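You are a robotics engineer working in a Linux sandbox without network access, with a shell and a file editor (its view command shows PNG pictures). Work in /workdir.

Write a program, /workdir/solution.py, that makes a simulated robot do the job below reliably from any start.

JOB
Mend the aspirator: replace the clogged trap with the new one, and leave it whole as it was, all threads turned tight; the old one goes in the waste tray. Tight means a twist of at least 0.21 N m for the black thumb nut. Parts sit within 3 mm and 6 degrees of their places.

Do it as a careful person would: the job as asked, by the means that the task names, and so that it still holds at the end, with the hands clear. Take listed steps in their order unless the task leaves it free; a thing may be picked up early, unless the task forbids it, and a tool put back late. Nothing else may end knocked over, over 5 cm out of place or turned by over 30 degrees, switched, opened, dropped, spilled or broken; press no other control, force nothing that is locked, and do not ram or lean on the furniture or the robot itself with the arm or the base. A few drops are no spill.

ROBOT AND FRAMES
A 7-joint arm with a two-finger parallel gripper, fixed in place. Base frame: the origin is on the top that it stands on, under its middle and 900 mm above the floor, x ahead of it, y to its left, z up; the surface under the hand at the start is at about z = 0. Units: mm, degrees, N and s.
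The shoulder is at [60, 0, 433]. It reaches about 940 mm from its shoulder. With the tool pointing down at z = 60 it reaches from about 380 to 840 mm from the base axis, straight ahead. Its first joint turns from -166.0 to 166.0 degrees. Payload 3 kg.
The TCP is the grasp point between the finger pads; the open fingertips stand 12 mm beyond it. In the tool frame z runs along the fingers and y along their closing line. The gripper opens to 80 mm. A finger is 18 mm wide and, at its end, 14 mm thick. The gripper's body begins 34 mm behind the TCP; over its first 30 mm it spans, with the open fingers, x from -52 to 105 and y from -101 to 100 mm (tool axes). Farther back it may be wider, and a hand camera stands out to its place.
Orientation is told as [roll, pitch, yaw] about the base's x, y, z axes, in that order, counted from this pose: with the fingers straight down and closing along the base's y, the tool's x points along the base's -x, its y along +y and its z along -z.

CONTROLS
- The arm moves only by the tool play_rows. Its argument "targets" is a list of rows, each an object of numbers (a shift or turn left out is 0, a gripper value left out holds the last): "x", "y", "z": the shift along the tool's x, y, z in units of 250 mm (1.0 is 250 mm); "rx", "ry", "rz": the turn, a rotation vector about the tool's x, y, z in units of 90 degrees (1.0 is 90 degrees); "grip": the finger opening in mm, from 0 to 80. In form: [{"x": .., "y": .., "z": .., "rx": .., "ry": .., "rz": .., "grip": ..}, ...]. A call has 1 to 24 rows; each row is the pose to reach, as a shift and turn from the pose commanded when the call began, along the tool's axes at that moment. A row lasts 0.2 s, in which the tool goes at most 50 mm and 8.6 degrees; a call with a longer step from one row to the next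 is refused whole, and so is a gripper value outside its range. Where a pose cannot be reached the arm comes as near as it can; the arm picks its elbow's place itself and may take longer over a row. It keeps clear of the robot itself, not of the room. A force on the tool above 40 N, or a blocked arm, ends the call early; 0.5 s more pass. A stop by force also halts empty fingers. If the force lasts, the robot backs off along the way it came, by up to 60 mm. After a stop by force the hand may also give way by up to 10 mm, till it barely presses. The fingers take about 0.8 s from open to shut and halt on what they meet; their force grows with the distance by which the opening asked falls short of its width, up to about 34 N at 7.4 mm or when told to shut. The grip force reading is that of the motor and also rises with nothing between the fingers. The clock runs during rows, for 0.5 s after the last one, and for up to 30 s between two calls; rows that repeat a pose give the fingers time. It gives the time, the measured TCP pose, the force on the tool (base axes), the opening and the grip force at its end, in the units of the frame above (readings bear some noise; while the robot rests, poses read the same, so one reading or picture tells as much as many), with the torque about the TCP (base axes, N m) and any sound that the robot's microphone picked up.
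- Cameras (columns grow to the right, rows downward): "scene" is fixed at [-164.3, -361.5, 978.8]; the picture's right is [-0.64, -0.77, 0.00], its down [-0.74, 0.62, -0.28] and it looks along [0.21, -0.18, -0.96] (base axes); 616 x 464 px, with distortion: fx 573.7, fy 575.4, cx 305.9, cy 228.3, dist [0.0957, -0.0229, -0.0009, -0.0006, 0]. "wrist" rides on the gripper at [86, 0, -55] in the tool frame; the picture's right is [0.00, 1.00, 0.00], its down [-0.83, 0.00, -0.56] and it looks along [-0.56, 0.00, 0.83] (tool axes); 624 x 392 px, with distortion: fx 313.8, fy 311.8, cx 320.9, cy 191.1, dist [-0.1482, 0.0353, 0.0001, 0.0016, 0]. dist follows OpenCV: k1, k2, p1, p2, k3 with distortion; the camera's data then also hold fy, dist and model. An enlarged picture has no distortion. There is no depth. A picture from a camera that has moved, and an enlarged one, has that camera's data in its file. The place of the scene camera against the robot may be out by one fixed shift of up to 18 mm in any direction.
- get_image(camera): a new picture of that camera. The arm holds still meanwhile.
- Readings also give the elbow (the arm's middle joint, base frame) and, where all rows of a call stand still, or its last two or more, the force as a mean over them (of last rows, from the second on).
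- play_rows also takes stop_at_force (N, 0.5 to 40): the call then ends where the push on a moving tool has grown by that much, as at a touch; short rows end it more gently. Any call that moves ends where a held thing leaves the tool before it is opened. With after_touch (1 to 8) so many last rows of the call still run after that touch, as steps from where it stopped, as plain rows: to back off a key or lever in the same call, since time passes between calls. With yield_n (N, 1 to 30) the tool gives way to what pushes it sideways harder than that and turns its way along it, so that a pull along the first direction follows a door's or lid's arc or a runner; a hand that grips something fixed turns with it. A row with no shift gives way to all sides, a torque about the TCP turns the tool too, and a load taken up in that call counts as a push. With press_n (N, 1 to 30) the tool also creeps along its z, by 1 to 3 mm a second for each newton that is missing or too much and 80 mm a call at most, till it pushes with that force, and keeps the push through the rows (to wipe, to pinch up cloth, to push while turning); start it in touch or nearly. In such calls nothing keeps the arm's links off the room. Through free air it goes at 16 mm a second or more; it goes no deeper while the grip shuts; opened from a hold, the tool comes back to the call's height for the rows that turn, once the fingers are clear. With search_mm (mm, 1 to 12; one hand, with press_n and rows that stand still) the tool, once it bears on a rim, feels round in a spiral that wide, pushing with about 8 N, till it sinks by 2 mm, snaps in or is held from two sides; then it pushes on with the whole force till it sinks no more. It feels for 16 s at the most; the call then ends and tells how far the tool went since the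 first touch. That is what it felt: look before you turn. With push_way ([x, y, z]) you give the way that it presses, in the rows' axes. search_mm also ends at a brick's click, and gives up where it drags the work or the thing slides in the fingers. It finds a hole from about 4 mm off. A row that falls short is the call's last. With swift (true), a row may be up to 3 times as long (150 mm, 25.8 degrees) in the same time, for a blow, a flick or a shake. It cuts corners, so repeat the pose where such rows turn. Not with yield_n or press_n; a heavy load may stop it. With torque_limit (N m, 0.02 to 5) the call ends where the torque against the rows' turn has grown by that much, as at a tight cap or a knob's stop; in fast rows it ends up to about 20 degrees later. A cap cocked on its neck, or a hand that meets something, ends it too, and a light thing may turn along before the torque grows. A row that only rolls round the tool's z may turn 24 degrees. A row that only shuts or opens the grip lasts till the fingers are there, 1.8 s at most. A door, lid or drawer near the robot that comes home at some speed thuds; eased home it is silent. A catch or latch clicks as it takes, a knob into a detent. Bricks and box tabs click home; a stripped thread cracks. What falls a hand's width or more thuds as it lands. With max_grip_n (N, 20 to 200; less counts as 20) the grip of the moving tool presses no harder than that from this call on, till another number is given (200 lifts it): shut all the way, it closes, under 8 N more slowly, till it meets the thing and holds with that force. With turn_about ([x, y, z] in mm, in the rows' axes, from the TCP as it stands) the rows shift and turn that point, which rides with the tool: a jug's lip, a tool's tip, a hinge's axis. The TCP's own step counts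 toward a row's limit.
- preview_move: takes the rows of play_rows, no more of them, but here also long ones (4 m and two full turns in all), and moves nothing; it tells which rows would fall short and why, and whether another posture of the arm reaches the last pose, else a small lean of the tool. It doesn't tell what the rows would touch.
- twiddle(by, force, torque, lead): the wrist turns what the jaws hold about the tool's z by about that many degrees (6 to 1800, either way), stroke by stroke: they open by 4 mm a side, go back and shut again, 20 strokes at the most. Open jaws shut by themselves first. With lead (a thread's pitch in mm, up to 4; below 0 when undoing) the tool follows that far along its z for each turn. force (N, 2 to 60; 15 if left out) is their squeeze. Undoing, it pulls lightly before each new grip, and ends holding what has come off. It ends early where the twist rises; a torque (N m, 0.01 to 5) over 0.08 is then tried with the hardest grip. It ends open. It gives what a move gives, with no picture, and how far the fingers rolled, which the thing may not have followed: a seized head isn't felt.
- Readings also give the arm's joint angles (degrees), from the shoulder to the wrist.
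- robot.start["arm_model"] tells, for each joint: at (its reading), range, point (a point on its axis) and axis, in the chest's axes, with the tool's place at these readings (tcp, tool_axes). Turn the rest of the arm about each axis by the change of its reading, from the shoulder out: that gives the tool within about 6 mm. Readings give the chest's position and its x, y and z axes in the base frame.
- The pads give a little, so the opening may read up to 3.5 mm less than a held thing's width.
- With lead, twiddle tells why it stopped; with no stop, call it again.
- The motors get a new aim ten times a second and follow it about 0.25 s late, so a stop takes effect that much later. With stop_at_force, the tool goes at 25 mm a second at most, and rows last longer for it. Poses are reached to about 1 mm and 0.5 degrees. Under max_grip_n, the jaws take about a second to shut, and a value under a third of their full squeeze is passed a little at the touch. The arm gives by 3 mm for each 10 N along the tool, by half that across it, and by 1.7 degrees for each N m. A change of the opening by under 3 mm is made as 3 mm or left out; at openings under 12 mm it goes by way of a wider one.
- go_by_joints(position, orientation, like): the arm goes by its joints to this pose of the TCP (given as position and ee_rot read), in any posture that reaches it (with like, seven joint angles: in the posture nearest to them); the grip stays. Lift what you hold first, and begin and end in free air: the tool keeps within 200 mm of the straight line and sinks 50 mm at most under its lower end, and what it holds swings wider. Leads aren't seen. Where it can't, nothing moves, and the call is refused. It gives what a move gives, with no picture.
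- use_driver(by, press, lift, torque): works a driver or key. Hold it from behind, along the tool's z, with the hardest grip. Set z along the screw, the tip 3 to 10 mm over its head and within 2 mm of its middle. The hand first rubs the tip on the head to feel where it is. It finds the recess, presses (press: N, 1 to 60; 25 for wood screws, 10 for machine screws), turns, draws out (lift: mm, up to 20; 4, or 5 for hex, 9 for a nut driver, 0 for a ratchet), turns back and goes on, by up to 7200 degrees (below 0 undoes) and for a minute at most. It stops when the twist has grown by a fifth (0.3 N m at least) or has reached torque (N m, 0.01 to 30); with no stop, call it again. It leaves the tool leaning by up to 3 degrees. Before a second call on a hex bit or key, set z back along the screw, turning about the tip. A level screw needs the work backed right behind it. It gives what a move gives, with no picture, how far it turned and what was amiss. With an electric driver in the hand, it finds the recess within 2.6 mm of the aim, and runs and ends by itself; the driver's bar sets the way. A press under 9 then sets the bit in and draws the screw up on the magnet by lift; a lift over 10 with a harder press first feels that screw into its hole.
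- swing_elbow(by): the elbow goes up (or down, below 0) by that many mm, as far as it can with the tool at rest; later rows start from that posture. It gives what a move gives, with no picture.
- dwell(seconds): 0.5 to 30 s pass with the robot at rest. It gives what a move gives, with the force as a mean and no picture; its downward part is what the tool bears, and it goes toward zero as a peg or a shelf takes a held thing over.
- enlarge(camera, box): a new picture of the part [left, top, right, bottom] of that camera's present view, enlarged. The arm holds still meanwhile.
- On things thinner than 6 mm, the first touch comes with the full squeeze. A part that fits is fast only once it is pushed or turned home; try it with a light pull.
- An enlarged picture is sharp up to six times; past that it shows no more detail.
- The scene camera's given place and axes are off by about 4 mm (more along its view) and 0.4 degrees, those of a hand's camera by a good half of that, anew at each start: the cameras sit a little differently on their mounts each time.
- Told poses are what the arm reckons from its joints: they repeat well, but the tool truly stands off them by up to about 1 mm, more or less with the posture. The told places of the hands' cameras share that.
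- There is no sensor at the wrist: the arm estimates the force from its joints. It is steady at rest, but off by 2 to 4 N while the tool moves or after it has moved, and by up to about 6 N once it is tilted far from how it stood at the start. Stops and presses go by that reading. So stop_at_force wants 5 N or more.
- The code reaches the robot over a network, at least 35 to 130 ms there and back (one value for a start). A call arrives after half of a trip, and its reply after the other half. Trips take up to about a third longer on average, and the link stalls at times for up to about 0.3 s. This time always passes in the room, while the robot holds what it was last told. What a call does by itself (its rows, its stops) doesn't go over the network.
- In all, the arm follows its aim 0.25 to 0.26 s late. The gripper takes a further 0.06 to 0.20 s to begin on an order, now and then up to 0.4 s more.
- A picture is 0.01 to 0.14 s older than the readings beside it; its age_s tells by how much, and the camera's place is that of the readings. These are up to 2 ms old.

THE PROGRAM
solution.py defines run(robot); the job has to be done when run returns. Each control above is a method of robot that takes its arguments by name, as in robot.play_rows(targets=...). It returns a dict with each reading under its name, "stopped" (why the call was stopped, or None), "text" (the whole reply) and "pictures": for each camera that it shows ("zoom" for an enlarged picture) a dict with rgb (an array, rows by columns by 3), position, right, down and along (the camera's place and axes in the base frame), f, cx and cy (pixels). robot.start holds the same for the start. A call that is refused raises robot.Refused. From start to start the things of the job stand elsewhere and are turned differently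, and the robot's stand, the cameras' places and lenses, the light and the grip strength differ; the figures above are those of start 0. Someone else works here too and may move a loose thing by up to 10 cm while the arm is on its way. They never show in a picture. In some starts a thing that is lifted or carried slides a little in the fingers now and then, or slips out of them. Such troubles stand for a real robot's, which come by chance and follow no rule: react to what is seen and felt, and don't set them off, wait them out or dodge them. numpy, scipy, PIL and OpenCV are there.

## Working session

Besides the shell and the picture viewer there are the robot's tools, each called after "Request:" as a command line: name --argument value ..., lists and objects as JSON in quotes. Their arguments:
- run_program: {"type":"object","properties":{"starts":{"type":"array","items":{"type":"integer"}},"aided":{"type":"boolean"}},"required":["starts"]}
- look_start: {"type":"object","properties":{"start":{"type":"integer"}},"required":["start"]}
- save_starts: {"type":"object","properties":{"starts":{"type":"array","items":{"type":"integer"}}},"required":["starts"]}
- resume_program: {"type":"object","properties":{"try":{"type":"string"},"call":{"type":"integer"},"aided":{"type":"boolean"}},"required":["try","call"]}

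Start 0 reads:
time_s: 0.0
position: [161.6, -343.1, 370.5]
ee_rot: [0.0, 0.0, 0.0]
wrist_force: [0.0, 0.0, 0.0]
wrist_torque: [-0.01, -0.02, -0.01]
width: 80.0
finger_force: 0.1
joint angles: [-73.2, -29.5, -0.3, 157.4, -0.2, 52.0, -73.4]
elbow: [35.0, 80.0, 748.9]
chest position: [0.1, -0.1, 433.0]
chest axes: [[1.0, -0.0001, 0.0], [0.0001, 1.0, 0.0], [0.0, 0.0, 1.0]]
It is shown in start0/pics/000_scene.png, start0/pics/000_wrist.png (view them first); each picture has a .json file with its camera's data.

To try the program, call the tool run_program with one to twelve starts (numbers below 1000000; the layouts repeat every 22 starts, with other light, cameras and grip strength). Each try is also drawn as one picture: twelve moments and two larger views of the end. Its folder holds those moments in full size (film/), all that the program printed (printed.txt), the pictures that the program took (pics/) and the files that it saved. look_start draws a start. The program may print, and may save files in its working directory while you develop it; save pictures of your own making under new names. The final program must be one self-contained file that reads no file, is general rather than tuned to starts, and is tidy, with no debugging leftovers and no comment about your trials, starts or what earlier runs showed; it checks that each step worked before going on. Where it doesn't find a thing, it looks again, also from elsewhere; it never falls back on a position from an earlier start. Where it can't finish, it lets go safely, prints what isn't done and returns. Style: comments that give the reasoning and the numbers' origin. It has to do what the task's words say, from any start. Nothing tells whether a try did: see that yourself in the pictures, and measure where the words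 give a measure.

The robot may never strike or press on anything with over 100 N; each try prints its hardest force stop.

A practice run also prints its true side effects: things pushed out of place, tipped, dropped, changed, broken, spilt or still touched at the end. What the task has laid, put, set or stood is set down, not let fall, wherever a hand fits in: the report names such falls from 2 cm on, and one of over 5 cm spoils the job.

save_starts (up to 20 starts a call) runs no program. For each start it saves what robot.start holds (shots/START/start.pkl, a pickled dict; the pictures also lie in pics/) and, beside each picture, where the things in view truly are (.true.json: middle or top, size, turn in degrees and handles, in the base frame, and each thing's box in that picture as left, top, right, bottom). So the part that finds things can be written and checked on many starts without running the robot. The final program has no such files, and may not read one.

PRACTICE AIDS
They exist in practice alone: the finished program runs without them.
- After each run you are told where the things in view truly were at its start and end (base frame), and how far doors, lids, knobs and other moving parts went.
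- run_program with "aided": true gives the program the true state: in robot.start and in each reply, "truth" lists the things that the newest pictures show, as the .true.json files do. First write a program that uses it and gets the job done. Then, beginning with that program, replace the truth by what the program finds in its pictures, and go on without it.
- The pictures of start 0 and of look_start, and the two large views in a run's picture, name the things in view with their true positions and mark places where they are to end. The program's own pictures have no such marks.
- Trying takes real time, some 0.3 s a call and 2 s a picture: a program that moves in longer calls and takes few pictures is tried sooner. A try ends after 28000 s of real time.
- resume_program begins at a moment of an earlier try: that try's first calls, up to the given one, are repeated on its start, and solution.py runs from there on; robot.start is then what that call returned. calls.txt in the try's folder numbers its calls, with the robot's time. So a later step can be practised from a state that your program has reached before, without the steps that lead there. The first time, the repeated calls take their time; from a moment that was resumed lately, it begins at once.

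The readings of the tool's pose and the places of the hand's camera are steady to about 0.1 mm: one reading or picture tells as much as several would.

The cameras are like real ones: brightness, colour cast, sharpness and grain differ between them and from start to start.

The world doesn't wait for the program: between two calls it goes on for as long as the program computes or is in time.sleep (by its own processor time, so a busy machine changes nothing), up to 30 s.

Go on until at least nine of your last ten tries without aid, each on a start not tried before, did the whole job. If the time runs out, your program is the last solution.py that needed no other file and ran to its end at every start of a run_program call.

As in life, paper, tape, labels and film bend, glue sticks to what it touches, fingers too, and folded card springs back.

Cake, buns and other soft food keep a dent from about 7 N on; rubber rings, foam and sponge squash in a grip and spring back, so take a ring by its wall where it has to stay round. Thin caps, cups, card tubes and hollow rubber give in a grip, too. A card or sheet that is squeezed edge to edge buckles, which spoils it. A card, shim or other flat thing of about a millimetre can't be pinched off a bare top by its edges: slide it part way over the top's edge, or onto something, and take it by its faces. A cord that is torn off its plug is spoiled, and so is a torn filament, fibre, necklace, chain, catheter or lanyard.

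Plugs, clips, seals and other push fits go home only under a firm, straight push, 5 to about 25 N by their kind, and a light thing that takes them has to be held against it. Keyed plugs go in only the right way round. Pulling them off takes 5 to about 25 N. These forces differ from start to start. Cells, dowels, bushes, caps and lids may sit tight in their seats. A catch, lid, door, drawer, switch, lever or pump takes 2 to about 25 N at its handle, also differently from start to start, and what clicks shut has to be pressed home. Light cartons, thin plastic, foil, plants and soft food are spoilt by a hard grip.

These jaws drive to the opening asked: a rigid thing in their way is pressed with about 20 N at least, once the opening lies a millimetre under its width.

```bash
cd /workdir; ls -laR . | head -50; cat start0/pics/*.json; nproc; free -g; python3 -c "import cv2, numpy, scipy; print(cv2.__version__, numpy.__version__, scipy.__version__)"
```

```text
.:
total 16
drwxr-xr-x  4 agent agent 4096 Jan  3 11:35 .
drwxr-xr-x 22 root  root  4096 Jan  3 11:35 ..
drwxr-xr-x  2 agent agent 4096 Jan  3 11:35 pics
drwxr-xr-x  3 agent agent 4096 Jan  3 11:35 start0

./pics:
total 8
drwxr-xr-x 2 agent agent 4096 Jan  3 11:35 .
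drwxr-xr-x 4 agent agent 4096 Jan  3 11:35 ..

./start0:
total 12
drwxr-xr-x 3 agent agent 4096 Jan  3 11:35 .
drwxr-xr-x 4 agent agent 4096 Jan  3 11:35 ..
drwxr-xr-x 2 agent agent 4096 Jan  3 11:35 pics

./start0/pics:
total 736
drwxr-xr-x 2 agent agent   4096 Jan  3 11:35 .
drwxr-xr-x 3 agent agent   4096 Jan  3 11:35 ..
-rw-r--r-- 1 agent agent    277 Jan  1  1970 000_scene.json
-rw-r--r-- 1 agent agent 405181 Jan  1  1970 000_scene.png
-rw-r--r-- 1 agent agent    271 Jan  1  1970 000_wrist.json
-rw-r--r-- 1 agent agent 330647 Jan  1  1970 000_wrist.png
{"position": [-164.3, -361.5, 978.8], "right": [-0.6428, -0.766, 0.0], "down": [-0.7358, 0.6175, -0.2779], "along": [0.2129, -0.1786, -0.9606], "f": 573.7, "cx": 305.9, "cy": 228.3, "fy": 575.4, "dist": [0.0957, -0.0229, -0.0009, -0.0006, 0], "model": "radial", "age_s": 0.122}{"position": [75.9, -343.0, 425.0], "right": [0.0003, 1.0, -0.0014], "down": [0.8266, 0.0006, 0.5627], "along": [0.5627, -0.0013, -0.8266], "f": 313.8, "cx": 320.9, "cy": 191.1, "fy": 311.8, "dist": [-0.1482, 0.0353, 0.0001, 0.0016, 0], "model": "radial", "age_s": 0.135}2
               total        used        free      shared  buff/cache   available
Mem:               3           0           3           0           0           3
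Swap:              0           0           0
4.12.0 2.3.5 1.16.1
```

View /workdir/start0/pics/000_scene.png

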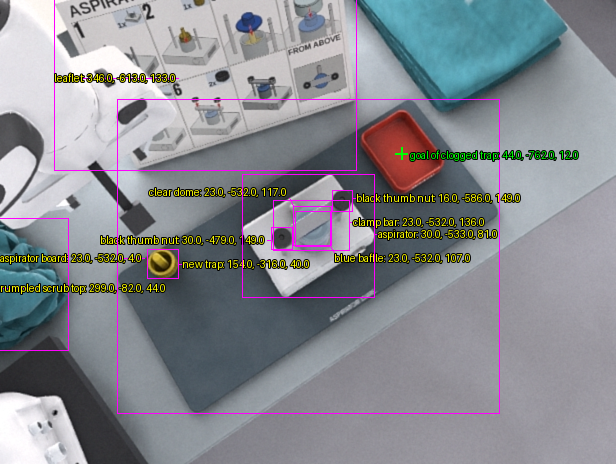

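View /workdir/start0/pics/000_wrist.png

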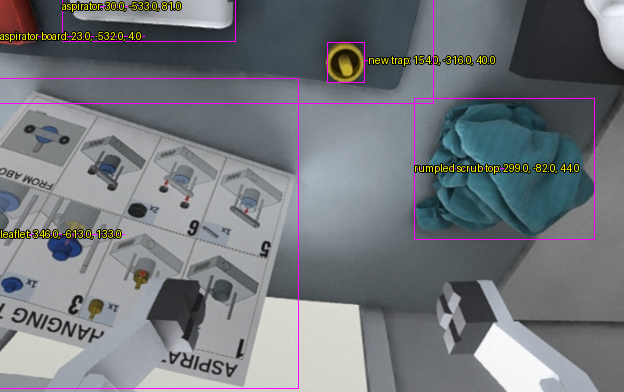

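Request:
save_starts --starts '[0,1,2,3,4,5,6,7,8,9,10,11,12,13,14,15,16,17,18,19]'

```text
shots/0: start.pkl, pics/000_scene.true.json, pics/000_wrist.true.json
shots/1: start.pkl, pics/000_scene.true.json, pics/000_wrist.true.json
shots/2: start.pkl, pics/000_scene.true.json, pics/000_wrist.true.json
shots/3: start.pkl, pics/000_scene.true.json, pics/000_wrist.true.json
shots/4: start.pkl, pics/000_scene.true.json, pics/000_wrist.true.json
shots/5: start.pkl, pics/000_scene.true.json, pics/000_wrist.true.json
shots/6: start.pkl, pics/000_scene.true.json, pics/000_wrist.true.json
shots/7: start.pkl, pics/000_scene.true.json, pics/000_wrist.true.json
shots/8: start.pkl, pics/000_scene.true.json, pics/000_wrist.true.json
shots/9: start.pkl, pics/000_scene.true.json, pics/000_wrist.true.json
shots/10: start.pkl, pics/000_scene.true.json, pics/000_wrist.true.json
shots/11: start.pkl, pics/000_scene.true.json, pics/000_wrist.true.json
shots/12: start.pkl, pics/000_scene.true.json, pics/000_wrist.true.json
shots/13: start.pkl, pics/000_scene.true.json, pics/000_wrist.true.json
shots/14: start.pkl, pics/000_scene.true.json, pics/000_wrist.true.json
shots/15: start.pkl, pics/000_scene.true.json, pics/000_wrist.true.json
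shots/16: start.pkl, pics/000_scene.true.json, pics/000_wrist.true.json
shots/17: start.pkl, pics/000_scene.true.json, pics/000_wrist.true.json
shots/18: start.pkl, pics/000_scene.true.json, pics/000_wrist.true.json
shots/19: start.pkl, pics/000_scene.true.json, pics/000_wrist.true.json
```

Request:
look_start --start 1

```text
time_s: 0.0
position: [193.9, 502.4, 359.9]
ee_rot: [0.1, 0.0, 0.1]
wrist_force: [-0.1, -0.1, -0.1]
wrist_torque: [-0.03, -0.01, -0.01]
width: 80.0
finger_force: 0.1
joint angles: [74.7, 0.2, 0.4, 129.5, 0.0, 50.2, 75.0]
elbow: [82.0, 81.0, 749.1]
chest position: [0.1, 0.1, 432.9]
chest axes: [[1.0, -0.0001, 0.0], [0.0001, 1.0, 0.0], [0.0, 0.0, 1.0]]
pictures: runs/002_start1/pics/000_scene.png, runs/002_start1/pics/000_wrist.png
```

```bash
cd /workdir; ls -R shots/0 runs; cat shots/0/pics/000_scene.true.json; echo; cat shots/0/pics/000_wrist.true.json; python3 -c "
import pickle
d=pickle.load(open('shots/0/start.pkl','rb'))
for k,v in d.items():
    if k=='pictures':
        for c,p in v.items(): print(c,{a:(b if a!='rgb' else b.shape) for a,b in p.items()})
    else: print(k,repr(v))
"
```

```text
runs:
002_start1

runs/002_start1:
pics

runs/002_start1/pics:
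000_scene.json
000_scene.png
000_wrist.json
000_wrist.png

shots/0:
pics
start.pkl

shots/0/pics:
000_scene.json
000_scene.png
000_scene.true.json
000_wrist.json
000_wrist.png
000_wrist.true.json
{"time_s": 0.0, "things": [{"name": "new trap", "centre": [154.0, -316.0, 40.0], "size": [44.0, 44.0, 63.0], "yaw": 73.0, "tilt": 0, "foot_top_z": [8.0, 71.0], "box": [147, 249, 178, 278]}, {"name": "blue baffle", "centre": [23.0, -532.0, 107.0], "size": [58.0, 58.0, 32.0], "yaw": -97.0, "tilt": 0, "foot_top_z": [91.0, 122.0], "box": [295, 210, 330, 246]}, {"name": "clear dome", "centre": [23.0, -532.0, 117.0], "size": [58.0, 58.0, 28.0], "yaw": -97.0, "tilt": 0, "foot_top_z": [103.0, 131.0], "box": [293, 206, 331, 245]}, {"name": "clamp bar", "centre": [23.0, -532.0, 136.0], "size": [136.0, 24.0, 10.0], "yaw": -97.0, "tilt": 0, "foot_top_z": [131.0, 141.0], "box": [273, 200, 349, 250]}, {"name": "black thumb nut", "centre": [30.0, -479.0, 149.0], "size": [30.0, 30.0, 16.0], "yaw": -97.0, "tilt": 0, "foot_top_z": [141.0, 157.0], "box": [271, 227, 292, 249]}, {"name": "black thumb nut", "centre": [16.0, -586.0, 149.0], "size": [30.0, 30.0, 16.0], "yaw": -97.0, "tilt": 0, "foot_top_z": [141.0, 157.0], "box": [332, 190, 352, 211]}, {"name": "suction waste", "top": [44.0, -762.0, 12.0], "size": [94.0, 124.0], "yaw": -97.0}, {"name": "aspirator", "centre": [30.0, -533.0, 81.0], "size": [184.0, 141.0, 145.0], "yaw": -97.0, "tilt": 0, "foot_top_z": [8.0, 153.0], "box": [242, 174, 374, 297]}, {"name": "leaflet", "centre": [346.0, -613.0, 133.0], "size": [420.0, 193.0, 265.0], "yaw": -111.0, "tilt": 0, "foot_top_z": [0.0, 265.0], "box": [54, -14, 356, 170]}, {"name": "aspirator board", "centre": [23.0, -532.0, 4.0], "size": [620.0, 270.0, 8.0], "yaw": -97.0, "tilt": 0, "foot_top_z": [0.0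, 8.0], "box": [117, 99, 499, 413]}, {"name": "rumpled scrub top", "centre": [299.0, -82.0, 44.0], "corners": [[217.0, -162.0, 3.0], [437.0, -164.0, 7.0], [410.0, -10.0, 2.0], [232.0, -9.0, 61.0]], "top_z": 144.0, "own_corners": [[295.0, -176.0, 3.0], [281.0, -69.0, 2.0], [417.0, -177.0, 12.0], [231.0, -143.0, 1.0]], "lies_open": 0.12, "neck": [345.0, 24.0, 5.0], "box": [-15, 218, 68, 350]}]}
{"time_s": 0.0, "things": [{"name": "new trap", "centre": [154.0, -316.0, 40.0], "size": [44.0, 44.0, 63.0], "yaw": 73.0, "tilt": 0, "foot_top_z": [8.0, 71.0], "box": [327, 42, 364, 82]}, {"name": "blue baffle", "centre": [23.0, -532.0, 107.0], "size": [58.0, 58.0, 32.0], "yaw": -97.0, "tilt": 0, "foot_top_z": [91.0, 122.0]}, {"name": "clear dome", "centre": [23.0, -532.0, 117.0], "size": [58.0, 58.0, 28.0], "yaw": -97.0, "tilt": 0, "foot_top_z": [103.0, 131.0]}, {"name": "clamp bar", "centre": [23.0, -532.0, 136.0], "size": [136.0, 24.0, 10.0], "yaw": -97.0, "tilt": 0, "foot_top_z": [131.0, 141.0]}, {"name": "black thumb nut", "centre": [30.0, -479.0, 149.0], "size": [30.0, 30.0, 16.0], "yaw": -97.0, "tilt": 0, "foot_top_z": [141.0, 157.0]}, {"name": "black thumb nut", "centre": [16.0, -586.0, 149.0], "size": [30.0, 30.0, 16.0], "yaw": -97.0, "tilt": 0, "foot_top_z": [141.0, 157.0]}, {"name": "suction waste", "top": [44.0, -762.0, 12.0], "size": [94.0, 124.0], "yaw": -97.0}, {"name": "aspirator", "centre": [30.0, -533.0, 81.0], "size": [184.0, 141.0, 145.0], "yaw": -97.0, "tilt": 0, "foot_top_z": [8.0, 153.0], "box": [62, -29, 235, 41]}, {"name": "leaflet", "centre": [346.0, -613.0, 133.0], "size": [420.0, 193.0, 265.0], "yaw": -111.0, "tilt": 0, "foot_top_z": [0.0, 265.0], "box": [-8, 78, 298, 388]}, {"name": "aspirator board", "centre": [23.0, -532.0, 4.0], "size": [620.0, 270.0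, 8.0], "yaw": -97.0, "tilt": 0, "foot_top_z": [0.0, 8.0], "box": [-8, -28, 433, 103]}, {"name": "rumpled scrub top", "centre": [299.0, -82.0, 44.0], "corners": [[217.0, -162.0, 3.0], [437.0, -164.0, 7.0], [410.0, -10.0, 2.0], [232.0, -9.0, 61.0]], "top_z": 144.0, "own_corners": [[295.0, -176.0, 3.0], [281.0, -69.0, 2.0], [417.0, -177.0, 12.0], [231.0, -143.0, 1.0]], "lies_open": 0.12, "neck": [345.0, 24.0, 5.0], "box": [414, 98, 594, 239]}]}stopped None
text 'time_s: 0.0\nposition: [161.6, -343.1, 370.5]\nee_rot: [0.0, 0.0, 0.0]\nwrist_force: [0.0, 0.0, 0.0]\nwrist_torque: [-0.01, -0.02, -0.01]\nwidth: 80.0\nfinger_force: 0.1\njoint angles: [-73.2, -29.5, -0.3, 157.4, -0.2, 52.0, -73.4]\nelbow: [35.0, 80.0, 748.9]\nchest position: [0.1, -0.1, 433.0]\nchest axes: [[1.0, -0.0001, 0.0], [0.0001, 1.0, 0.0], [0.0, 0.0, 1.0]]'
time_s 0.0
position [161.6, -343.1, 370.5]
ee_rot [0.0, 0.0, 0.0]
wrist_force [0.0, 0.0, 0.0]
wrist_torque [-0.01, -0.02, -0.01]
width 80.0
finger_force 0.1
joint angles [-73.2, -29.5, -0.3, 157.4, -0.2, 52.0, -73.4]
elbow [35.0, 80.0, 748.9]
chest position [0.1, -0.1, 433.0]
chest axes [[1.0, -0.0001, 0.0], [0.0001, 1.0, 0.0], [0.0, 0.0, 1.0]]
scene {'position': array([-164.3, -361.5,  978.8]), 'right': array([-0.6428, -0.766 ,  0.    ]), 'down': array([-0.7358,  0.6175, -0.2779]), 'along': array([ 0.2129, -0.1786, -0.9606]), 'f': 573.7, 'cx': 305.9, 'cy': 228.3, 'fy': 575.4, 'dist': array([ 0.0957, -0.0229, -0.0009, -0.0006,  0.    ]), 'model': 'radial', 'age_s': 0.122, 'rgb': (464, 616, 3)}
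wrist {'position': array([  75.9, -343. ,  425. ]), 'right': array([ 3.0e-04,  1.0e+00, -1.4e-03]), 'down': array([8.266e-01, 6.000e-04, 5.627e-01]), 'along': array([ 0.5627, -0.0013, -0.8266]), 'f': 313.8, 'cx': 320.9, 'cy': 191.1, 'fy': 311.8, 'dist': array([-1.482e-01,  3.530e-02,  1.000e-04,  1.600e-03,  0.000e+00]), 'model': 'radial', 'age_s': 0.135, 'rgb': (392, 624, 3)}
arm_model {'at': [-73.23, -29.48, -0.29, 157.43, -0.17, 52.0, -73.36], 'range': [[-164.0, 164.0], [-99.0, 99.0], [-164.0, 164.0], [6.0, 174.0], [-164.0, 164.0], [-33.0, 179.0], [-209.0, 119.0]], 'point': [[60.0, 0.0, 0.0], [60.0, 0.0, 0.0], [15.1, 148.9, 275.1], [35.5, 80.0, 315.7], [136.4, -258.8, 144.6], [136.4, -258.8, 144.6], [161.6, -343.2, 37.7]], 'axis': [[0.0, 0.0, 1.0], [0.9575, 0.2886, 0.0], [-0.142, 0.4711, 0.8705], [0.9587, 0.2843, 0.0025], [0.2257, -0.7555, -0.6151], [0.9582, 0.2861, 0.0002], [0.0004, -0.0007, -1.0]], 'slides': [False, False, False, False, False, False, False], 'tcp': [161.6, -343.3, -62.3], 'tool_axes': [[-1.0, 0.0002, -0.0004], [0.0002, 1.0, -0.0007], [0.0004, -0.0007, -1.0]]}
```

View /workdir/runs/002_start1/pics/000_scene.png

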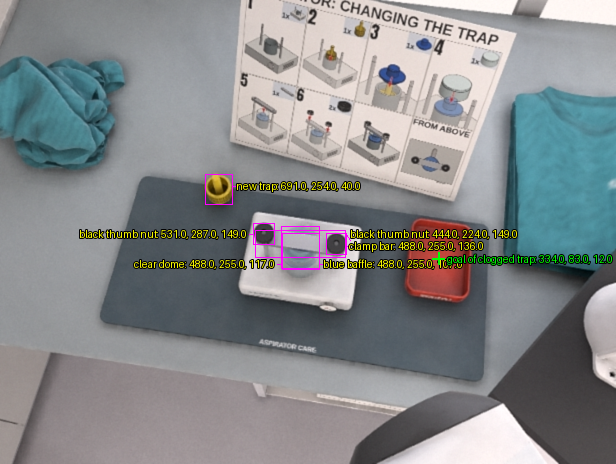

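View /workdir/runs/002_start1/pics/000_wrist.png

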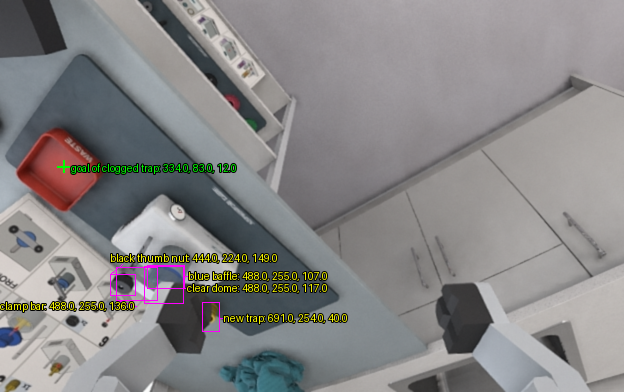

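Request:
save_starts --starts '[20,21,22,23,24,25,26,27,28,29,30,31,32,33,34,35,36,37,38,39]'

```text
shots/20: start.pkl, pics/000_scene.true.json, pics/000_wrist.true.json
shots/21: start.pkl, pics/000_scene.true.json, pics/000_wrist.true.json
shots/22: start.pkl, pics/000_scene.true.json, pics/000_wrist.true.json
shots/23: start.pkl, pics/000_scene.true.json, pics/000_wrist.true.json
shots/24: start.pkl, pics/000_scene.true.json, pics/000_wrist.true.json
shots/25: start.pkl, pics/000_scene.true.json, pics/000_wrist.true.json
shots/26: start.pkl, pics/000_scene.true.json, pics/000_wrist.true.json
shots/27: start.pkl, pics/000_scene.true.json, pics/000_wrist.true.json
shots/28: start.pkl, pics/000_scene.true.json, pics/000_wrist.true.json
shots/29: start.pkl, pics/000_scene.true.json, pics/000_wrist.true.json
shots/30: start.pkl, pics/000_scene.true.json, pics/000_wrist.true.json
shots/31: start.pkl, pics/000_scene.true.json, pics/000_wrist.true.json
shots/32: start.pkl, pics/000_scene.true.json, pics/000_wrist.true.json
shots/33: start.pkl, pics/000_scene.true.json, pics/000_wrist.true.json
shots/34: start.pkl, pics/000_scene.true.json, pics/000_wrist.true.json
shots/35: start.pkl, pics/000_scene.true.json, pics/000_wrist.true.json
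shots/36: start.pkl, pics/000_scene.true.json, pics/000_wrist.true.json
shots/37: start.pkl, pics/000_scene.true.json, pics/000_wrist.true.json
shots/38: start.pkl, pics/000_scene.true.json, pics/000_wrist.true.json
shots/39: start.pkl, pics/000_scene.true.json, pics/000_wrist.true.json
```

```bash
cd /workdir; mkdir -p dev; cat > dev/mont.py <<'E'
import pickle, numpy as np, cv2, json
ims=[]
for s in range(22):
    d=pickle.load(open(f'shots/{s}/start.pkl','rb'))
    im=cv2.resize(d['pictures']['scene']['rgb'],(616,464))[:,:,::-1].copy()
    cv2.putText(im,str(s),(10,30),0,1,(0,0,255),2)
    ims.append(im)
ims+= [np.zeros_like(im)]*2
for k in range(4):
    m=np.vstack([np.hstack(ims[k*6+r*3:k*6+r*3+3]) for r in range(2)])
    cv2.imwrite(f'dev/m{k}.png',m)
for s in range(40):
    d=pickle.load(open(f'shots/{s}/start.pkl','rb'))
    t=json.load(open(f'shots/{s}/pics/000_scene.true.json'))['things']
    print(s,d['position'],d['ee_rot'],d['joint angles'],d['pictures']['scene']['position'], d['pictures']['scene']['rgb'].shape, d['pictures']['wrist']['rgb'].shape, d['pictures']['wrist']['f'])
    print('    ',[(x['name'],x.get('centre',x.get('top')),x.get('yaw')) for x in t if x['name'] in('new trap','clamp bar','suction waste','leaflet','aspirator board')])
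E
python3 dev/mont.py
```

```text
0 [161.6, -343.1, 370.5] [0.0, 0.0, 0.0] [-73.2, -29.5, -0.3, 157.4, -0.2, 52.0, -73.4] [-164.3 -361.5  978.8] (464, 616, 3) (392, 624, 3) 313.8
     [('new trap', [154.0, -316.0, 40.0], 73.0), ('clamp bar', [23.0, -532.0, 136.0], -97.0), ('suction waste', [44.0, -762.0, 12.0], -97.0), ('leaflet', [346.0, -613.0, 133.0], -111.0), ('aspirator board', [23.0, -532.0, 4.0], -97.0)]
1 [193.9, 502.4, 359.9] [0.1, 0.0, 0.1] [74.7, 0.2, 0.4, 129.5, 0.0, 50.2, 75.0] [ 239.3  494.1 1000.8] (464, 616, 3) (392, 624, 3) 313.8
     [('new trap', [691.0, 254.0, 40.0], 174.0), ('clamp bar', [488.0, 255.0, 136.0], -144.0), ('suction waste', [334.0, 83.0, 12.0], -144.0)]
2 [405.2, 149.3, 341.0] [0.0, 0.0, 0.1] [22.4, -22.5, 1.0, 156.7, 0.5, 45.8, 22.9] [270.9 485.3 969.8] (464, 616, 3) (392, 624, 3) 313.8
     [('new trap', [668.0, 316.0, 40.0], 45.0), ('clamp bar', [465.0, 278.0, 136.0], -140.0), ('suction waste', [325.0, 95.0, 12.0], -140.0), ('aspirator board', [464.0, 278.0, 4.0], -140.0), ('leaflet', [629.0, -13.0, 133.0], -139.0)]
3 [464.4, 312.7, 345.4] [0.0, 0.0, 0.0] [37.1, 0.1, 0.6, 132.0, 0.0, 47.9, 37.7] [227.  959.5 757. ] (464, 616, 3) (392, 624, 3) 313.8
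     [('new trap', [556.0, 544.0, 40.0], 143.0), ('clamp bar', [355.0, 376.0, 136.0], -124.0), ('suction waste', [270.0, 162.0, 12.0], -124.0), ('leaflet', [596.0, 222.0, 133.0], -116.0), ('aspirator board', [355.0, 376.0, 4.0], -124.0)]
4 [381.1, -144.7, 410.9] [0.0, 0.0, 0.0] [-16.9, -34.3, -7.1, 154.4, -4.6, 59.8, -20.4] [395.2 434.5 981.1] (464, 616, 3) (392, 624, 3) 313.8
     [('new trap', [552.0, 104.0, 40.0], 171.0), ('clamp bar', [435.0, 183.0, 136.0], -148.0), ('suction waste', [272.0, 20.0, 12.0], -148.0), ('leaflet', [627.0, -58.0, 133.0], -149.0)]
5 [122.4, 494.4, 382.6] [0.0, 0.0, 0.1] [77.2, -5.1, 5.5, 132.1, 0.6, 53.0, 82.2] [ -88.4 1071.2  744.9] (464, 616, 3) (392, 624, 3) 313.8
     [('new trap', [276.0, 714.0, 40.0], -54.0), ('clamp bar', [157.0, 507.0, 136.0], -98.0), ('suction waste', [176.0, 277.0, 12.0], -98.0), ('aspirator board', [157.0, 507.0, 4.0], -98.0)]
6 [-60.8, -399.1, 382.7] [0.0, 0.0, 0.0] [-106.8, -19.1, -0.1, 146.7, 0.0, 52.4, -106.9] [  119.6 -1084.1   781.1] (464, 616, 3) (392, 624, 3) 313.8
     [('new trap', [261.0, -333.0, 40.0], -102.0), ('clamp bar', [161.0, -492.0, 136.0], -80.0), ('suction waste', [250.0, -704.0, 12.0], -80.0), ('aspirator board', [161.0, -492.0, 4.0], -80.0)]
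7 [157.0, 529.7, 367.7] [0.0, 0.0, 0.0] [79.4, 2.6, 0.2, 125.2, 0.0, 52.2, 79.7] [ 241.8  804.1 1271.4] (464, 616, 3) (392, 624, 3) 313.8
     [('new trap', [592.0, 440.0, 40.0], 174.0), ('clamp bar', [390.0, 386.0, 136.0], -127.0), ('suction waste', [294.0, 177.0, 12.0], -127.0)]
8 [185.7, 351.8, 427.7] [0.0, 0.1, -0.1] [68.8, -30.8, 1.4, 149.5, 0.8, 61.4, 69.7] [232.9 479.6 977.8] (464, 616, 3) (392, 624, 3) 313.8
     [('new trap', [682.0, 388.0, 40.0], -96.0), ('clamp bar', [455.0, 300.0, 136.0], -137.0), ('suction waste', [324.0, 110.0, 12.0], -137.0)]
9 [465.4, 310.6, 361.7] [0.0, -0.1, 0.0] [36.8, -1.4, 0.6, 131.2, 0.0, 50.2, 37.5] [ 885.8  918.4 1046.7] (464, 616, 3) (392, 624, 3) 313.8
     [('new trap', [722.0, 305.0, 40.0], 71.0), ('clamp bar', [494.0, 242.0, 136.0], -146.0), ('suction waste', [336.0, 75.0, 12.0], -146.0), ('aspirator board', [494.0, 242.0, 4.0], -146.0)]
10 [243.9, -437.0, 372.9] [0.0, 0.0, 0.0] [-67.0, -8.3, -0.2, 137.4, 0.0, 51.0, -67.2] [-111.5 -471.1  984.4] (464, 616, 3) (392, 624, 3) 313.8
     [('new trap', [168.0, -306.0, 40.0], -172.0), ('clamp bar', [114.0, -499.0, 136.0], -86.0), ('suction waste', [179.0, -720.0, 12.0], -86.0), ('leaflet', [436.0, -491.0, 133.0], -92.0), ('aspirator board', [114.0, -499.0, 4.0], -86.0)]
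11 [379.8, -302.4, 440.4] [0.0, 0.0, 0.0] [-3.2, -24.0, -37.1, 137.1, -15.9, 63.4, -30.5] [ 466.1 -490.   987.9] (464, 616, 3) (392, 624, 3) 313.8
     [('new trap', [260.0, -719.0, 40.0], -85.0), ('clamp bar', [197.0, -470.0, 136.0], 122.0), ('suction waste', [35.0, -307.0, 12.0], 122.0)]
12 [396.3, 133.9, 379.6] [0.0, 0.0, -0.1] [21.1, -29.5, 0.6, 156.0, 0.4, 53.5, 21.4] [543.  846.2 686.3] (464, 616, 3) (392, 624, 3) 313.8
     [('new trap', [716.0, 221.0, 40.0], -159.0), ('clamp bar', [447.0, 190.0, 136.0], -148.0), ('suction waste', [282.0, 29.0, 12.0], -148.0), ('aspirator board', [447.0, 190.0, 4.0], -148.0), ('leaflet', [566.0, -78.0, 133.0], -137.0)]
13 [175.8, 467.2, 335.6] [0.0, 0.0, 0.0] [73.5, -3.7, 2.6, 138.3, 0.2, 45.4, 75.9] [196.8 577.  958.1] (464, 616, 3) (392, 624, 3) 313.8
     [('new trap', [488.0, 383.0, 40.0], 30.0), ('clamp bar', [359.0, 404.0, 136.0], -123.0), ('suction waste', [278.0, 188.0, 12.0], -123.0), ('aspirator board', [359.0, 404.0, 4.0], -123.0)]
14 [277.3, -315.4, 392.6] [0.0, 0.0, 0.0] [-55.1, -26.5, -0.3, 151.5, -0.2, 54.9, -55.3] [ 144.5 -598.6  973.6] (464, 616, 3) (392, 624, 3) 313.8
     [('new trap', [340.0, -179.0, 40.0], -117.0), ('clamp bar', [359.0, -409.0, 136.0], -58.0), ('suction waste', [519.0, -575.0, 12.0], -58.0), ('aspirator board', [358.0, -410.0, 4.0], -58.0)]
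15 [125.6, -486.3, 375.8] [0.0, 0.0, 0.0] [-80.5, -5.8, -1.8, 134.1, -0.3, 51.8, -82.1] [  -10.2 -1308.6  1016.8] (464, 616, 3) (392, 624, 3) 313.8
     [('new trap', [241.0, -233.0, 40.0], -59.0), ('clamp bar', [187.0, -486.0, 136.0], -77.0), ('suction waste', [287.0, -694.0, 12.0], -77.0), ('aspirator board', [187.0, -486.0, 4.0], -77.0), ('leaflet', [471.0, -481.0, 133.0], -77.0)]
16 [25.3, -509.6, 377.4] [0.0, 0.0, 0.0] [-93.6, -2.6, -0.3, 130.1, 0.0, 52.6, -93.9] [-152.2   28.7  806.4] (464, 616, 3) (392, 624, 3) 313.8
     [('new trap', [182.0, -270.0, 40.0], -36.0), ('clamp bar', [59.0, -453.0, 136.0], -94.0), ('suction waste', [93.0, -681.0, 12.0], -94.0), ('aspirator board', [59.0, -453.0, 4.0], -94.0)]
17 [201.8, -416.5, 392.4] [0.1, 0.0, 0.1] [-70.6, -15.7, -0.6, 141.9, -0.2, 54.0, -71.1] [ -17.4 -782.2  935.3] (464, 616, 3) (392, 624, 3) 313.8
     [('new trap', [286.0, -353.0, 40.0], 93.0), ('clamp bar', [211.0, -511.0, 136.0], -76.0), ('suction waste', [313.0, -718.0, 12.0], -76.0), ('aspirator board', [211.0, -511.0, 4.0], -76.0), ('leaflet', [488.0, -440.0, 133.0], -70.0)]
18 [-97.4, -366.7, 363.5] [0.0, 0.0, 0.0] [-112.8, -20.7, -0.3, 151.2, -0.2, 49.5, -113.1] [-132.2 -698.6  955.1] (464, 616, 3) (392, 624, 3) 313.8
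     [('new trap', [172.0, -334.0, 40.0], -10.0), ('clamp bar', [78.0, -521.0, 136.0], -90.0), ('suction waste', [129.0, -746.0, 12.0], -90.0), ('aspirator board', [78.0, -521.0, 4.0], -90.0)]
19 [394.8, 115.3, 419.2] [0.0, 0.0, 0.1] [16.1, -34.3, 2.7, 153.3, 1.7, 61.0, 17.5] [397.8 482.9 993.6] (464, 616, 3) (392, 624, 3) 313.8
     [('new trap', [614.0, 193.0, 40.0], 163.0), ('clamp bar', [489.0, 261.0, 136.0], -144.0), ('suction waste', [337.0, 88.0, 12.0], -144.0), ('leaflet', [674.0, 23.0, 133.0], -144.0)]
20 [234.9, 292.2, 395.3] [-0.1, 0.0, 0.0] [56.8, -35.4, 2.2, 157.7, 1.5, 57.7, 57.9] [ 79.7 553.8 973.2] (464, 616, 3) (392, 624, 3) 313.8
     [('new trap', [534.0, 491.0, 40.0], -135.0), ('clamp bar', [364.0, 407.0, 136.0], -124.0), ('suction waste', [281.0, 192.0, 12.0], -124.0), ('aspirator board', [364.0, 407.0, 4.0], -124.0)]
21 [438.2, 53.9, 440.2] [0.0, -0.1, 0.1] [11.1, -29.9, -2.7, 146.9, -1.5, 62.9, 9.4] [231.9 385.6 976.5] (464, 616, 3) (392, 624, 3) 313.8
     [('new trap', [554.0, 215.0, 40.0], 129.0), ('clamp bar', [461.0, 296.0, 136.0], -139.0), ('suction waste', [324.0, 111.0, 12.0], -139.0), ('leaflet', [654.0, 84.0, 133.0], -131.0)]
22 [117.3, -401.6, 398.9] [0.0, 0.1, 0.1] [-81.6, -22.6, -0.2, 147.2, -0.2, 55.3, -81.8] [-341.1 -856.2  842.1] (464, 616, 3) (392, 624, 3) 313.8
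     [('new trap', [154.0, -316.0, 40.0], 73.0), ('clamp bar', [23.0, -532.0, 136.0], -97.0), ('suction waste', [44.0, -762.0, 12.0], -97.0), ('aspirator board', [23.0, -532.0, 4.0], -97.0), ('leaflet', [346.0, -613.0, 133.0], -111.0)]
23 [423.2, -86.2, 385.5] [0.0, 0.0, 0.0] [-13.1, -27.8, -0.3, 153.7, -0.2, 54.1, -13.2] [516.1 542.  959. ] (464, 616, 3) (392, 624, 3) 313.8
     [('new trap', [691.0, 254.0, 40.0], 174.0), ('clamp bar', [488.0, 255.0, 136.0], -144.0), ('suction waste', [334.0, 83.0, 12.0], -144.0), ('leaflet', [618.0, -15.0, 133.0], -152.0)]
24 [466.8, 133.8, 417.9] [0.0, 0.0, -0.2] [17.0, -19.8, 1.2, 141.7, 0.5, 58.1, 18.0] [-193.3  320.5  706.5] (464, 616, 3) (392, 624, 3) 313.8
     [('new trap', [668.0, 316.0, 40.0], 45.0), ('clamp bar', [465.0, 278.0, 136.0], -140.0), ('suction waste', [325.0, 95.0, 12.0], -140.0), ('leaflet', [629.0, -13.0, 133.0], -139.0), ('aspirator board', [464.0, 278.0, 4.0], -140.0)]
25 [474.4, 101.5, 388.5] [0.0, 0.0, 0.0] [12.0, -17.9, 1.7, 144.6, 0.7, 53.3, 13.2] [361.9 937.4 778.6] (464, 616, 3) (392, 624, 3) 313.8
     [('new trap', [556.0, 544.0, 40.0], 143.0), ('clamp bar', [355.0, 376.0, 136.0], -124.0), ('suction waste', [270.0, 162.0, 12.0], -124.0), ('leaflet', [596.0, 222.0, 133.0], -116.0)]
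26 [439.4, 206.0, 393.4] [0.0, 0.0, 0.0] [53.2, -19.0, -24.0, 143.2, -9.3, 54.7, 35.8] [513.4 643.  879.3] (464, 616, 3) (392, 624, 3) 313.8
     [('new trap', [552.0, 104.0, 40.0], 171.0), ('clamp bar', [435.0, 182.0, 136.0], -148.0), ('suction waste', [272.0, 20.0, 12.0], -148.0), ('aspirator board', [435.0, 182.0, 4.0], -148.0), ('leaflet', [627.0, -58.0, 133.0], -149.0)]
27 [304.1, 351.5, 437.4] [0.0, 0.0, 0.0] [53.7, -21.0, 1.5, 139.9, 0.6, 61.1, 54.8] [-153.9 1070.6  709.2] (464, 616, 3) (392, 624, 3) 313.8
     [('new trap', [276.0, 714.0, 40.0], -54.0), ('clamp bar', [157.0, 507.0, 136.0], -98.0), ('suction waste', [176.0, 277.0, 12.0], -98.0), ('leaflet', [468.0, 404.0, 133.0], -91.0)]
28 [139.9, -508.7, 427.3] [0.1, 0.0, 0.1] [-81.0, -5.2, -0.1, 125.2, 0.0, 60.1, -81.1] [  -63.  -1017.8   795.2] (464, 616, 3) (392, 624, 3) 313.8
     [('new trap', [261.0, -333.0, 40.0], -102.0), ('clamp bar', [161.0, -492.0, 136.0], -80.0), ('suction waste', [250.0, -704.0, 12.0], -80.0), ('aspirator board', [161.0, -492.0, 4.0], -80.0)]
29 [460.0, 89.3, 412.8] [0.0, 0.0, 0.0] [10.6, -22.7, 1.9, 145.2, 0.9, 57.6, 11.9] [148.7 439.1 969.3] (464, 616, 3) (392, 624, 3) 313.8
     [('new trap', [592.0, 440.0, 40.0], 174.0), ('clamp bar', [390.0, 386.0, 136.0], -127.0), ('suction waste', [294.0, 177.0, 12.0], -127.0), ('leaflet', [643.0, 206.0, 133.0], -122.0)]
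30 [206.2, 511.2, 376.2] [0.0, 0.0, -0.1] [74.0, 0.9, 0.1, 126.0, 0.0, 53.1, 74.1] [ 266.5  510.4 1027.5] (464, 616, 3) (392, 624, 3) 313.8
     [('new trap', [682.0, 388.0, 40.0], -96.0), ('clamp bar', [455.0, 300.0, 136.0], -137.0), ('suction waste', [324.0, 110.0, 12.0], -137.0)]
31 [466.1, 132.8, 349.3] [0.0, 0.0, 0.0] [51.5, -16.7, -33.6, 147.1, -12.4, 47.6, 27.4] [594.3 732.1 836.3] (464, 616, 3) (392, 624, 3) 313.8
     [('new trap', [722.0, 305.0, 40.0], 71.0), ('clamp bar', [494.0, 242.0, 136.0], -146.0), ('suction waste', [336.0, 75.0, 12.0], -146.0), ('leaflet', [641.0, -9.0, 133.0], -145.0), ('aspirator board', [494.0, 242.0, 4.0], -146.0)]
32 [98.5, -375.8, 337.4] [0.1, 0.0, 0.0] [-83.2, -21.7, -1.0, 156.6, -0.5, 45.2, -83.7] [-151.6 -585.   971.3] (464, 616, 3) (392, 624, 3) 313.8
     [('new trap', [168.0, -306.0, 40.0], -172.0), ('clamp bar', [114.0, -499.0, 136.0], -86.0), ('suction waste', [179.0, -720.0, 12.0], -86.0), ('aspirator board', [114.0, -499.0, 4.0], -86.0), ('leaflet', [436.0, -491.0, 133.0], -92.0)]
33 [305.5, -428.6, 382.1] [0.0, 0.0, 0.0] [-59.5, -5.7, -0.7, 133.0, -0.1, 52.8, -60.1] [ 714.7 -888.7  683.9] (464, 616, 3) (392, 624, 3) 313.8
     [('new trap', [259.0, -719.0, 40.0], -85.0), ('clamp bar', [197.0, -471.0, 136.0], 122.0), ('aspirator board', [197.0, -470.0, 4.0], 122.0)]
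34 [447.2, 244.7, 337.5] [0.0, 0.0, 0.0] [29.7, -7.6, 2.6, 142.5, 0.5, 45.2, 31.9] [-119.1  233.6  798.4] (464, 616, 3) (392, 624, 3) 313.8
     [('new trap', [716.0, 221.0, 40.0], -159.0), ('clamp bar', [447.0, 190.0, 136.0], -148.0), ('suction waste', [282.0, 29.0, 12.0], -148.0), ('aspirator board', [447.0, 190.0, 4.0], -148.0), ('leaflet', [566.0, -78.0, 133.0], -137.0)]
35 [354.6, 429.1, 387.8] [0.0, 0.0, 0.0] [54.5, -1.8, 1.1, 127.4, 0.0, 54.4, 55.5] [-115.1  116.   827.4] (464, 616, 3) (392, 624, 3) 313.8
     [('new trap', [488.0, 383.0, 40.0], 30.0), ('clamp bar', [359.0, 404.0, 136.0], -123.0), ('suction waste', [278.0, 188.0, 12.0], -123.0), ('aspirator board', [359.0, 404.0, 4.0], -123.0), ('leaflet', [614.0, 240.0, 133.0], -114.0)]
36 [431.8, -221.0, 403.9] [0.0, 0.0, 0.0] [4.1, -21.5, -33.4, 141.9, -14.0, 57.1, -19.8] [ 202.6 -997.7  759.9] (464, 616, 3) (392, 624, 3) 313.8
     [('new trap', [340.0, -179.0, 40.0], -117.0), ('clamp bar', [359.0, -409.0, 136.0], -58.0), ('suction waste', [519.0, -575.0, 12.0], -58.0), ('leaflet', [615.0, -233.0, 133.0], -62.0), ('aspirator board', [358.0, -410.0, 4.0], -58.0)]
37 [437.1, -228.0, 433.6] [0.0, 0.0, 0.0] [-5.1, -20.4, -24.4, 138.0, -9.5, 61.0, -23.5] [-257.1 -127.3  809.7] (464, 616, 3) (392, 624, 3) 313.8
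     [('new trap', [241.0, -233.0, 40.0], -59.0), ('clamp bar', [187.0, -486.0, 136.0], -77.0), ('suction waste', [287.0, -694.0, 12.0], -77.0), ('leaflet', [471.0, -481.0, 133.0], -77.0)]
38 [171.6, -394.7, 399.6] [0.0, 0.0, 0.0] [-74.2, -21.8, 0.0, 146.4, 0.0, 55.4, -74.2] [-457.2 -918.1  655.3] (464, 616, 3) (392, 624, 3) 313.8
     [('new trap', [182.0, -270.0, 40.0], -36.0), ('clamp bar', [59.0, -453.0, 136.0], -94.0), ('suction waste', [93.0, -681.0, 12.0], -94.0), ('leaflet', [374.0, -461.0, 133.0], -95.0), ('aspirator board', [59.0, -453.0, 4.0], -94.0)]
39 [165.3, -452.8, 371.0] [0.0, 0.0, 0.0] [-76.8, -9.7, -0.1, 139.1, 0.0, 50.6, -76.9] [  -16.7 -1420.1   921.7] (464, 616, 3) (392, 624, 3) 313.8
     [('new trap', [286.0, -353.0, 40.0], 93.0), ('clamp bar', [211.0, -511.0, 136.0], -76.0), ('suction waste', [313.0, -718.0, 12.0], -76.0), ('aspirator board', [211.0, -511.0, 4.0], -76.0), ('leaflet', [488.0, -440.0, 133.0], -70.0)]
```

View /workdir/dev/m0.png

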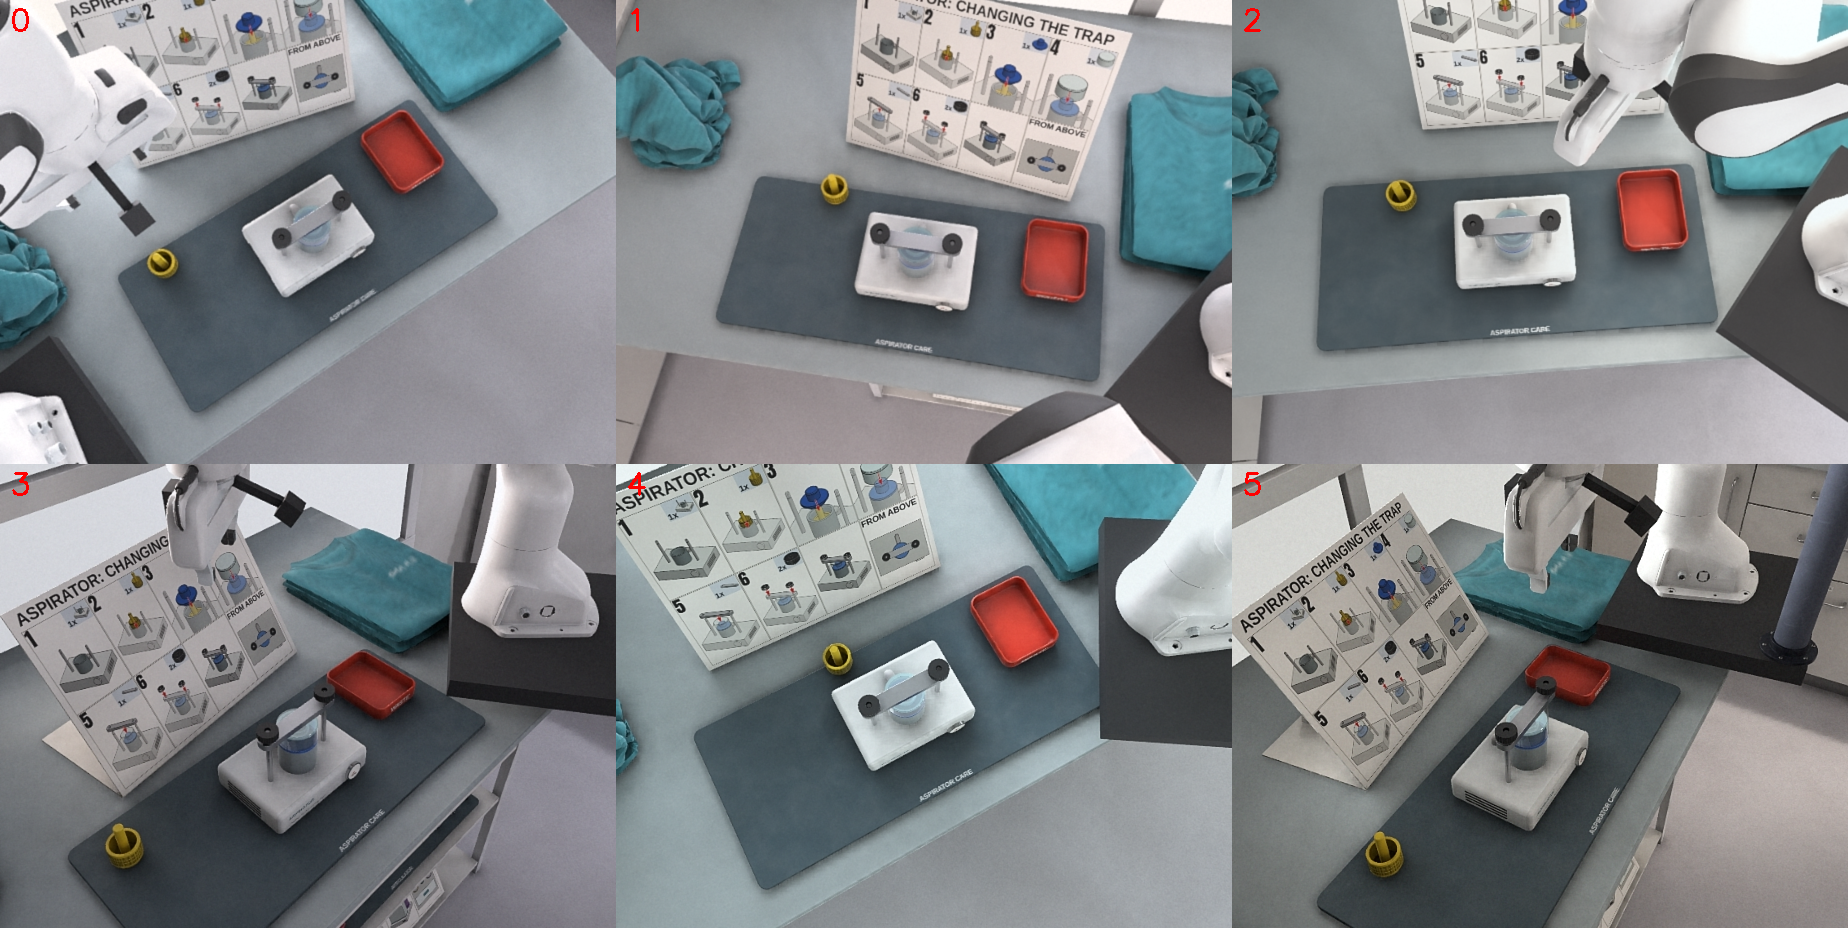

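View /workdir/dev/m1.png

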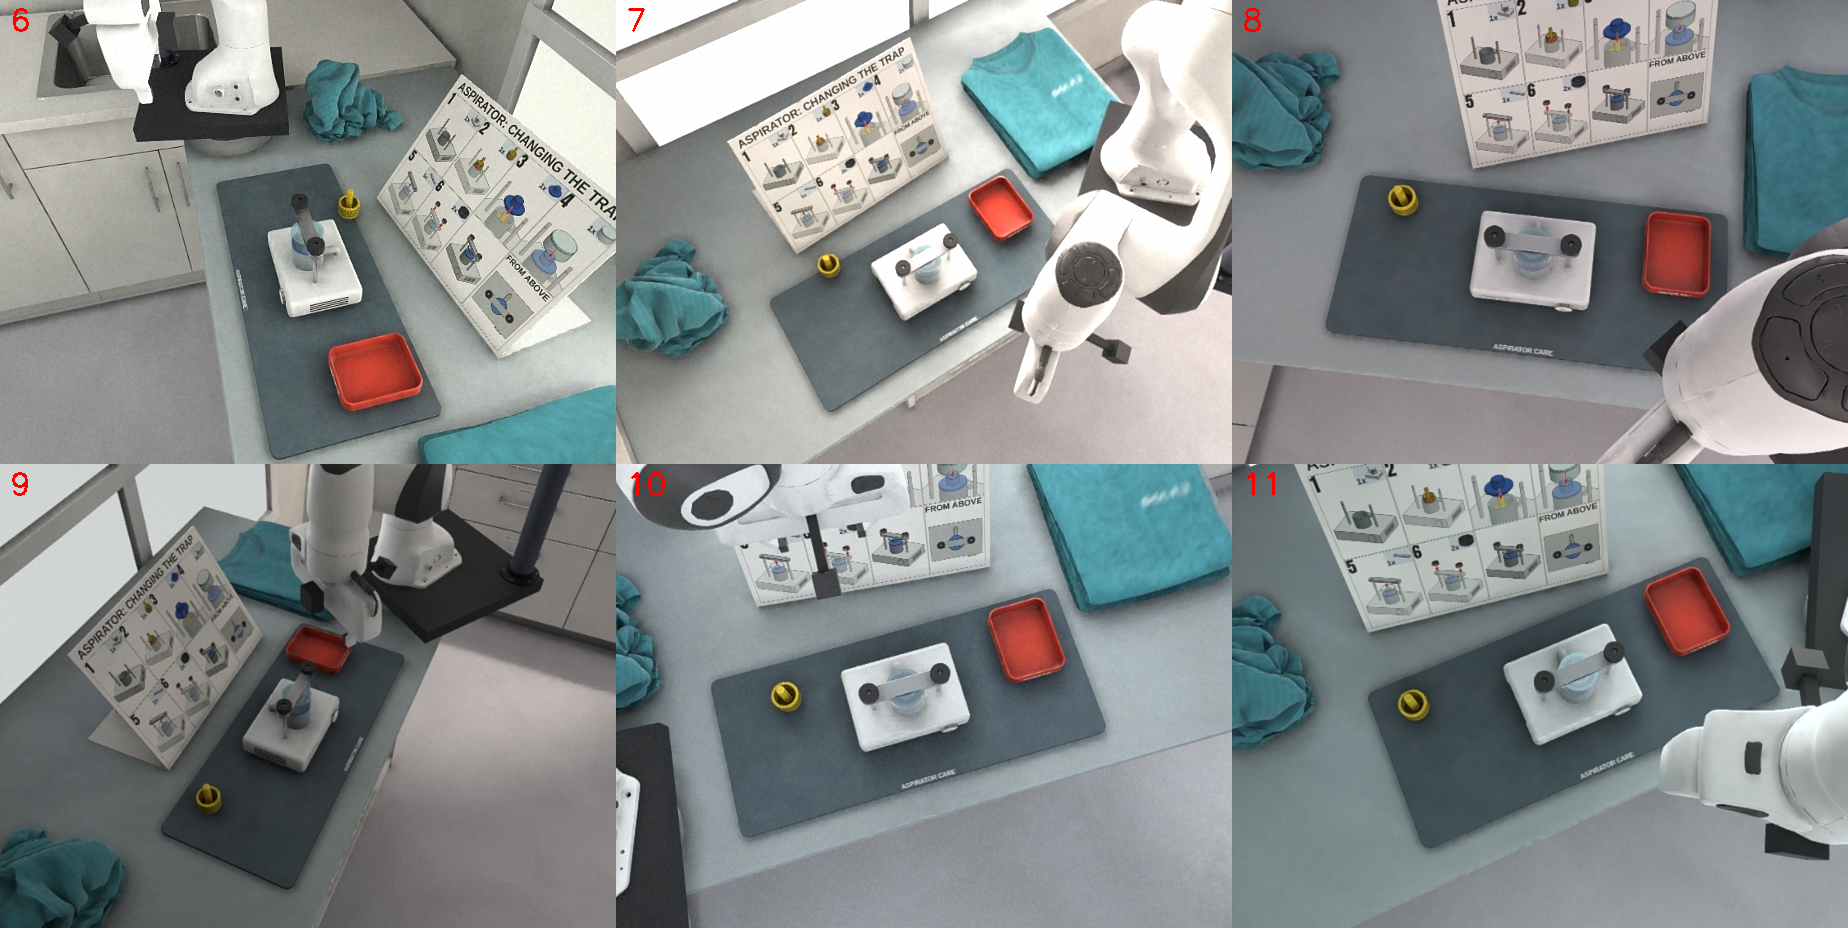

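```bash
cd /workdir; cat > solution.py <<'E'
import numpy as np, cv2
def run(robot):
    for box in ([230,0,380,112],[370,0,520,112],[225,80,375,192],[360,95,510,207],[230,200,370,320],[190,165,250,215]):
        r=robot.enlarge(camera='scene',box=box)
        print(r['text']); print({k:(v if k!='rgb' else v.shape) for k,v in r['pictures']['zoom'].items()})
    print(robot.start.get('truth'))
    print([m for m in dir(robot) if not m.startswith('_')])
E
```

```text
(no output)
```

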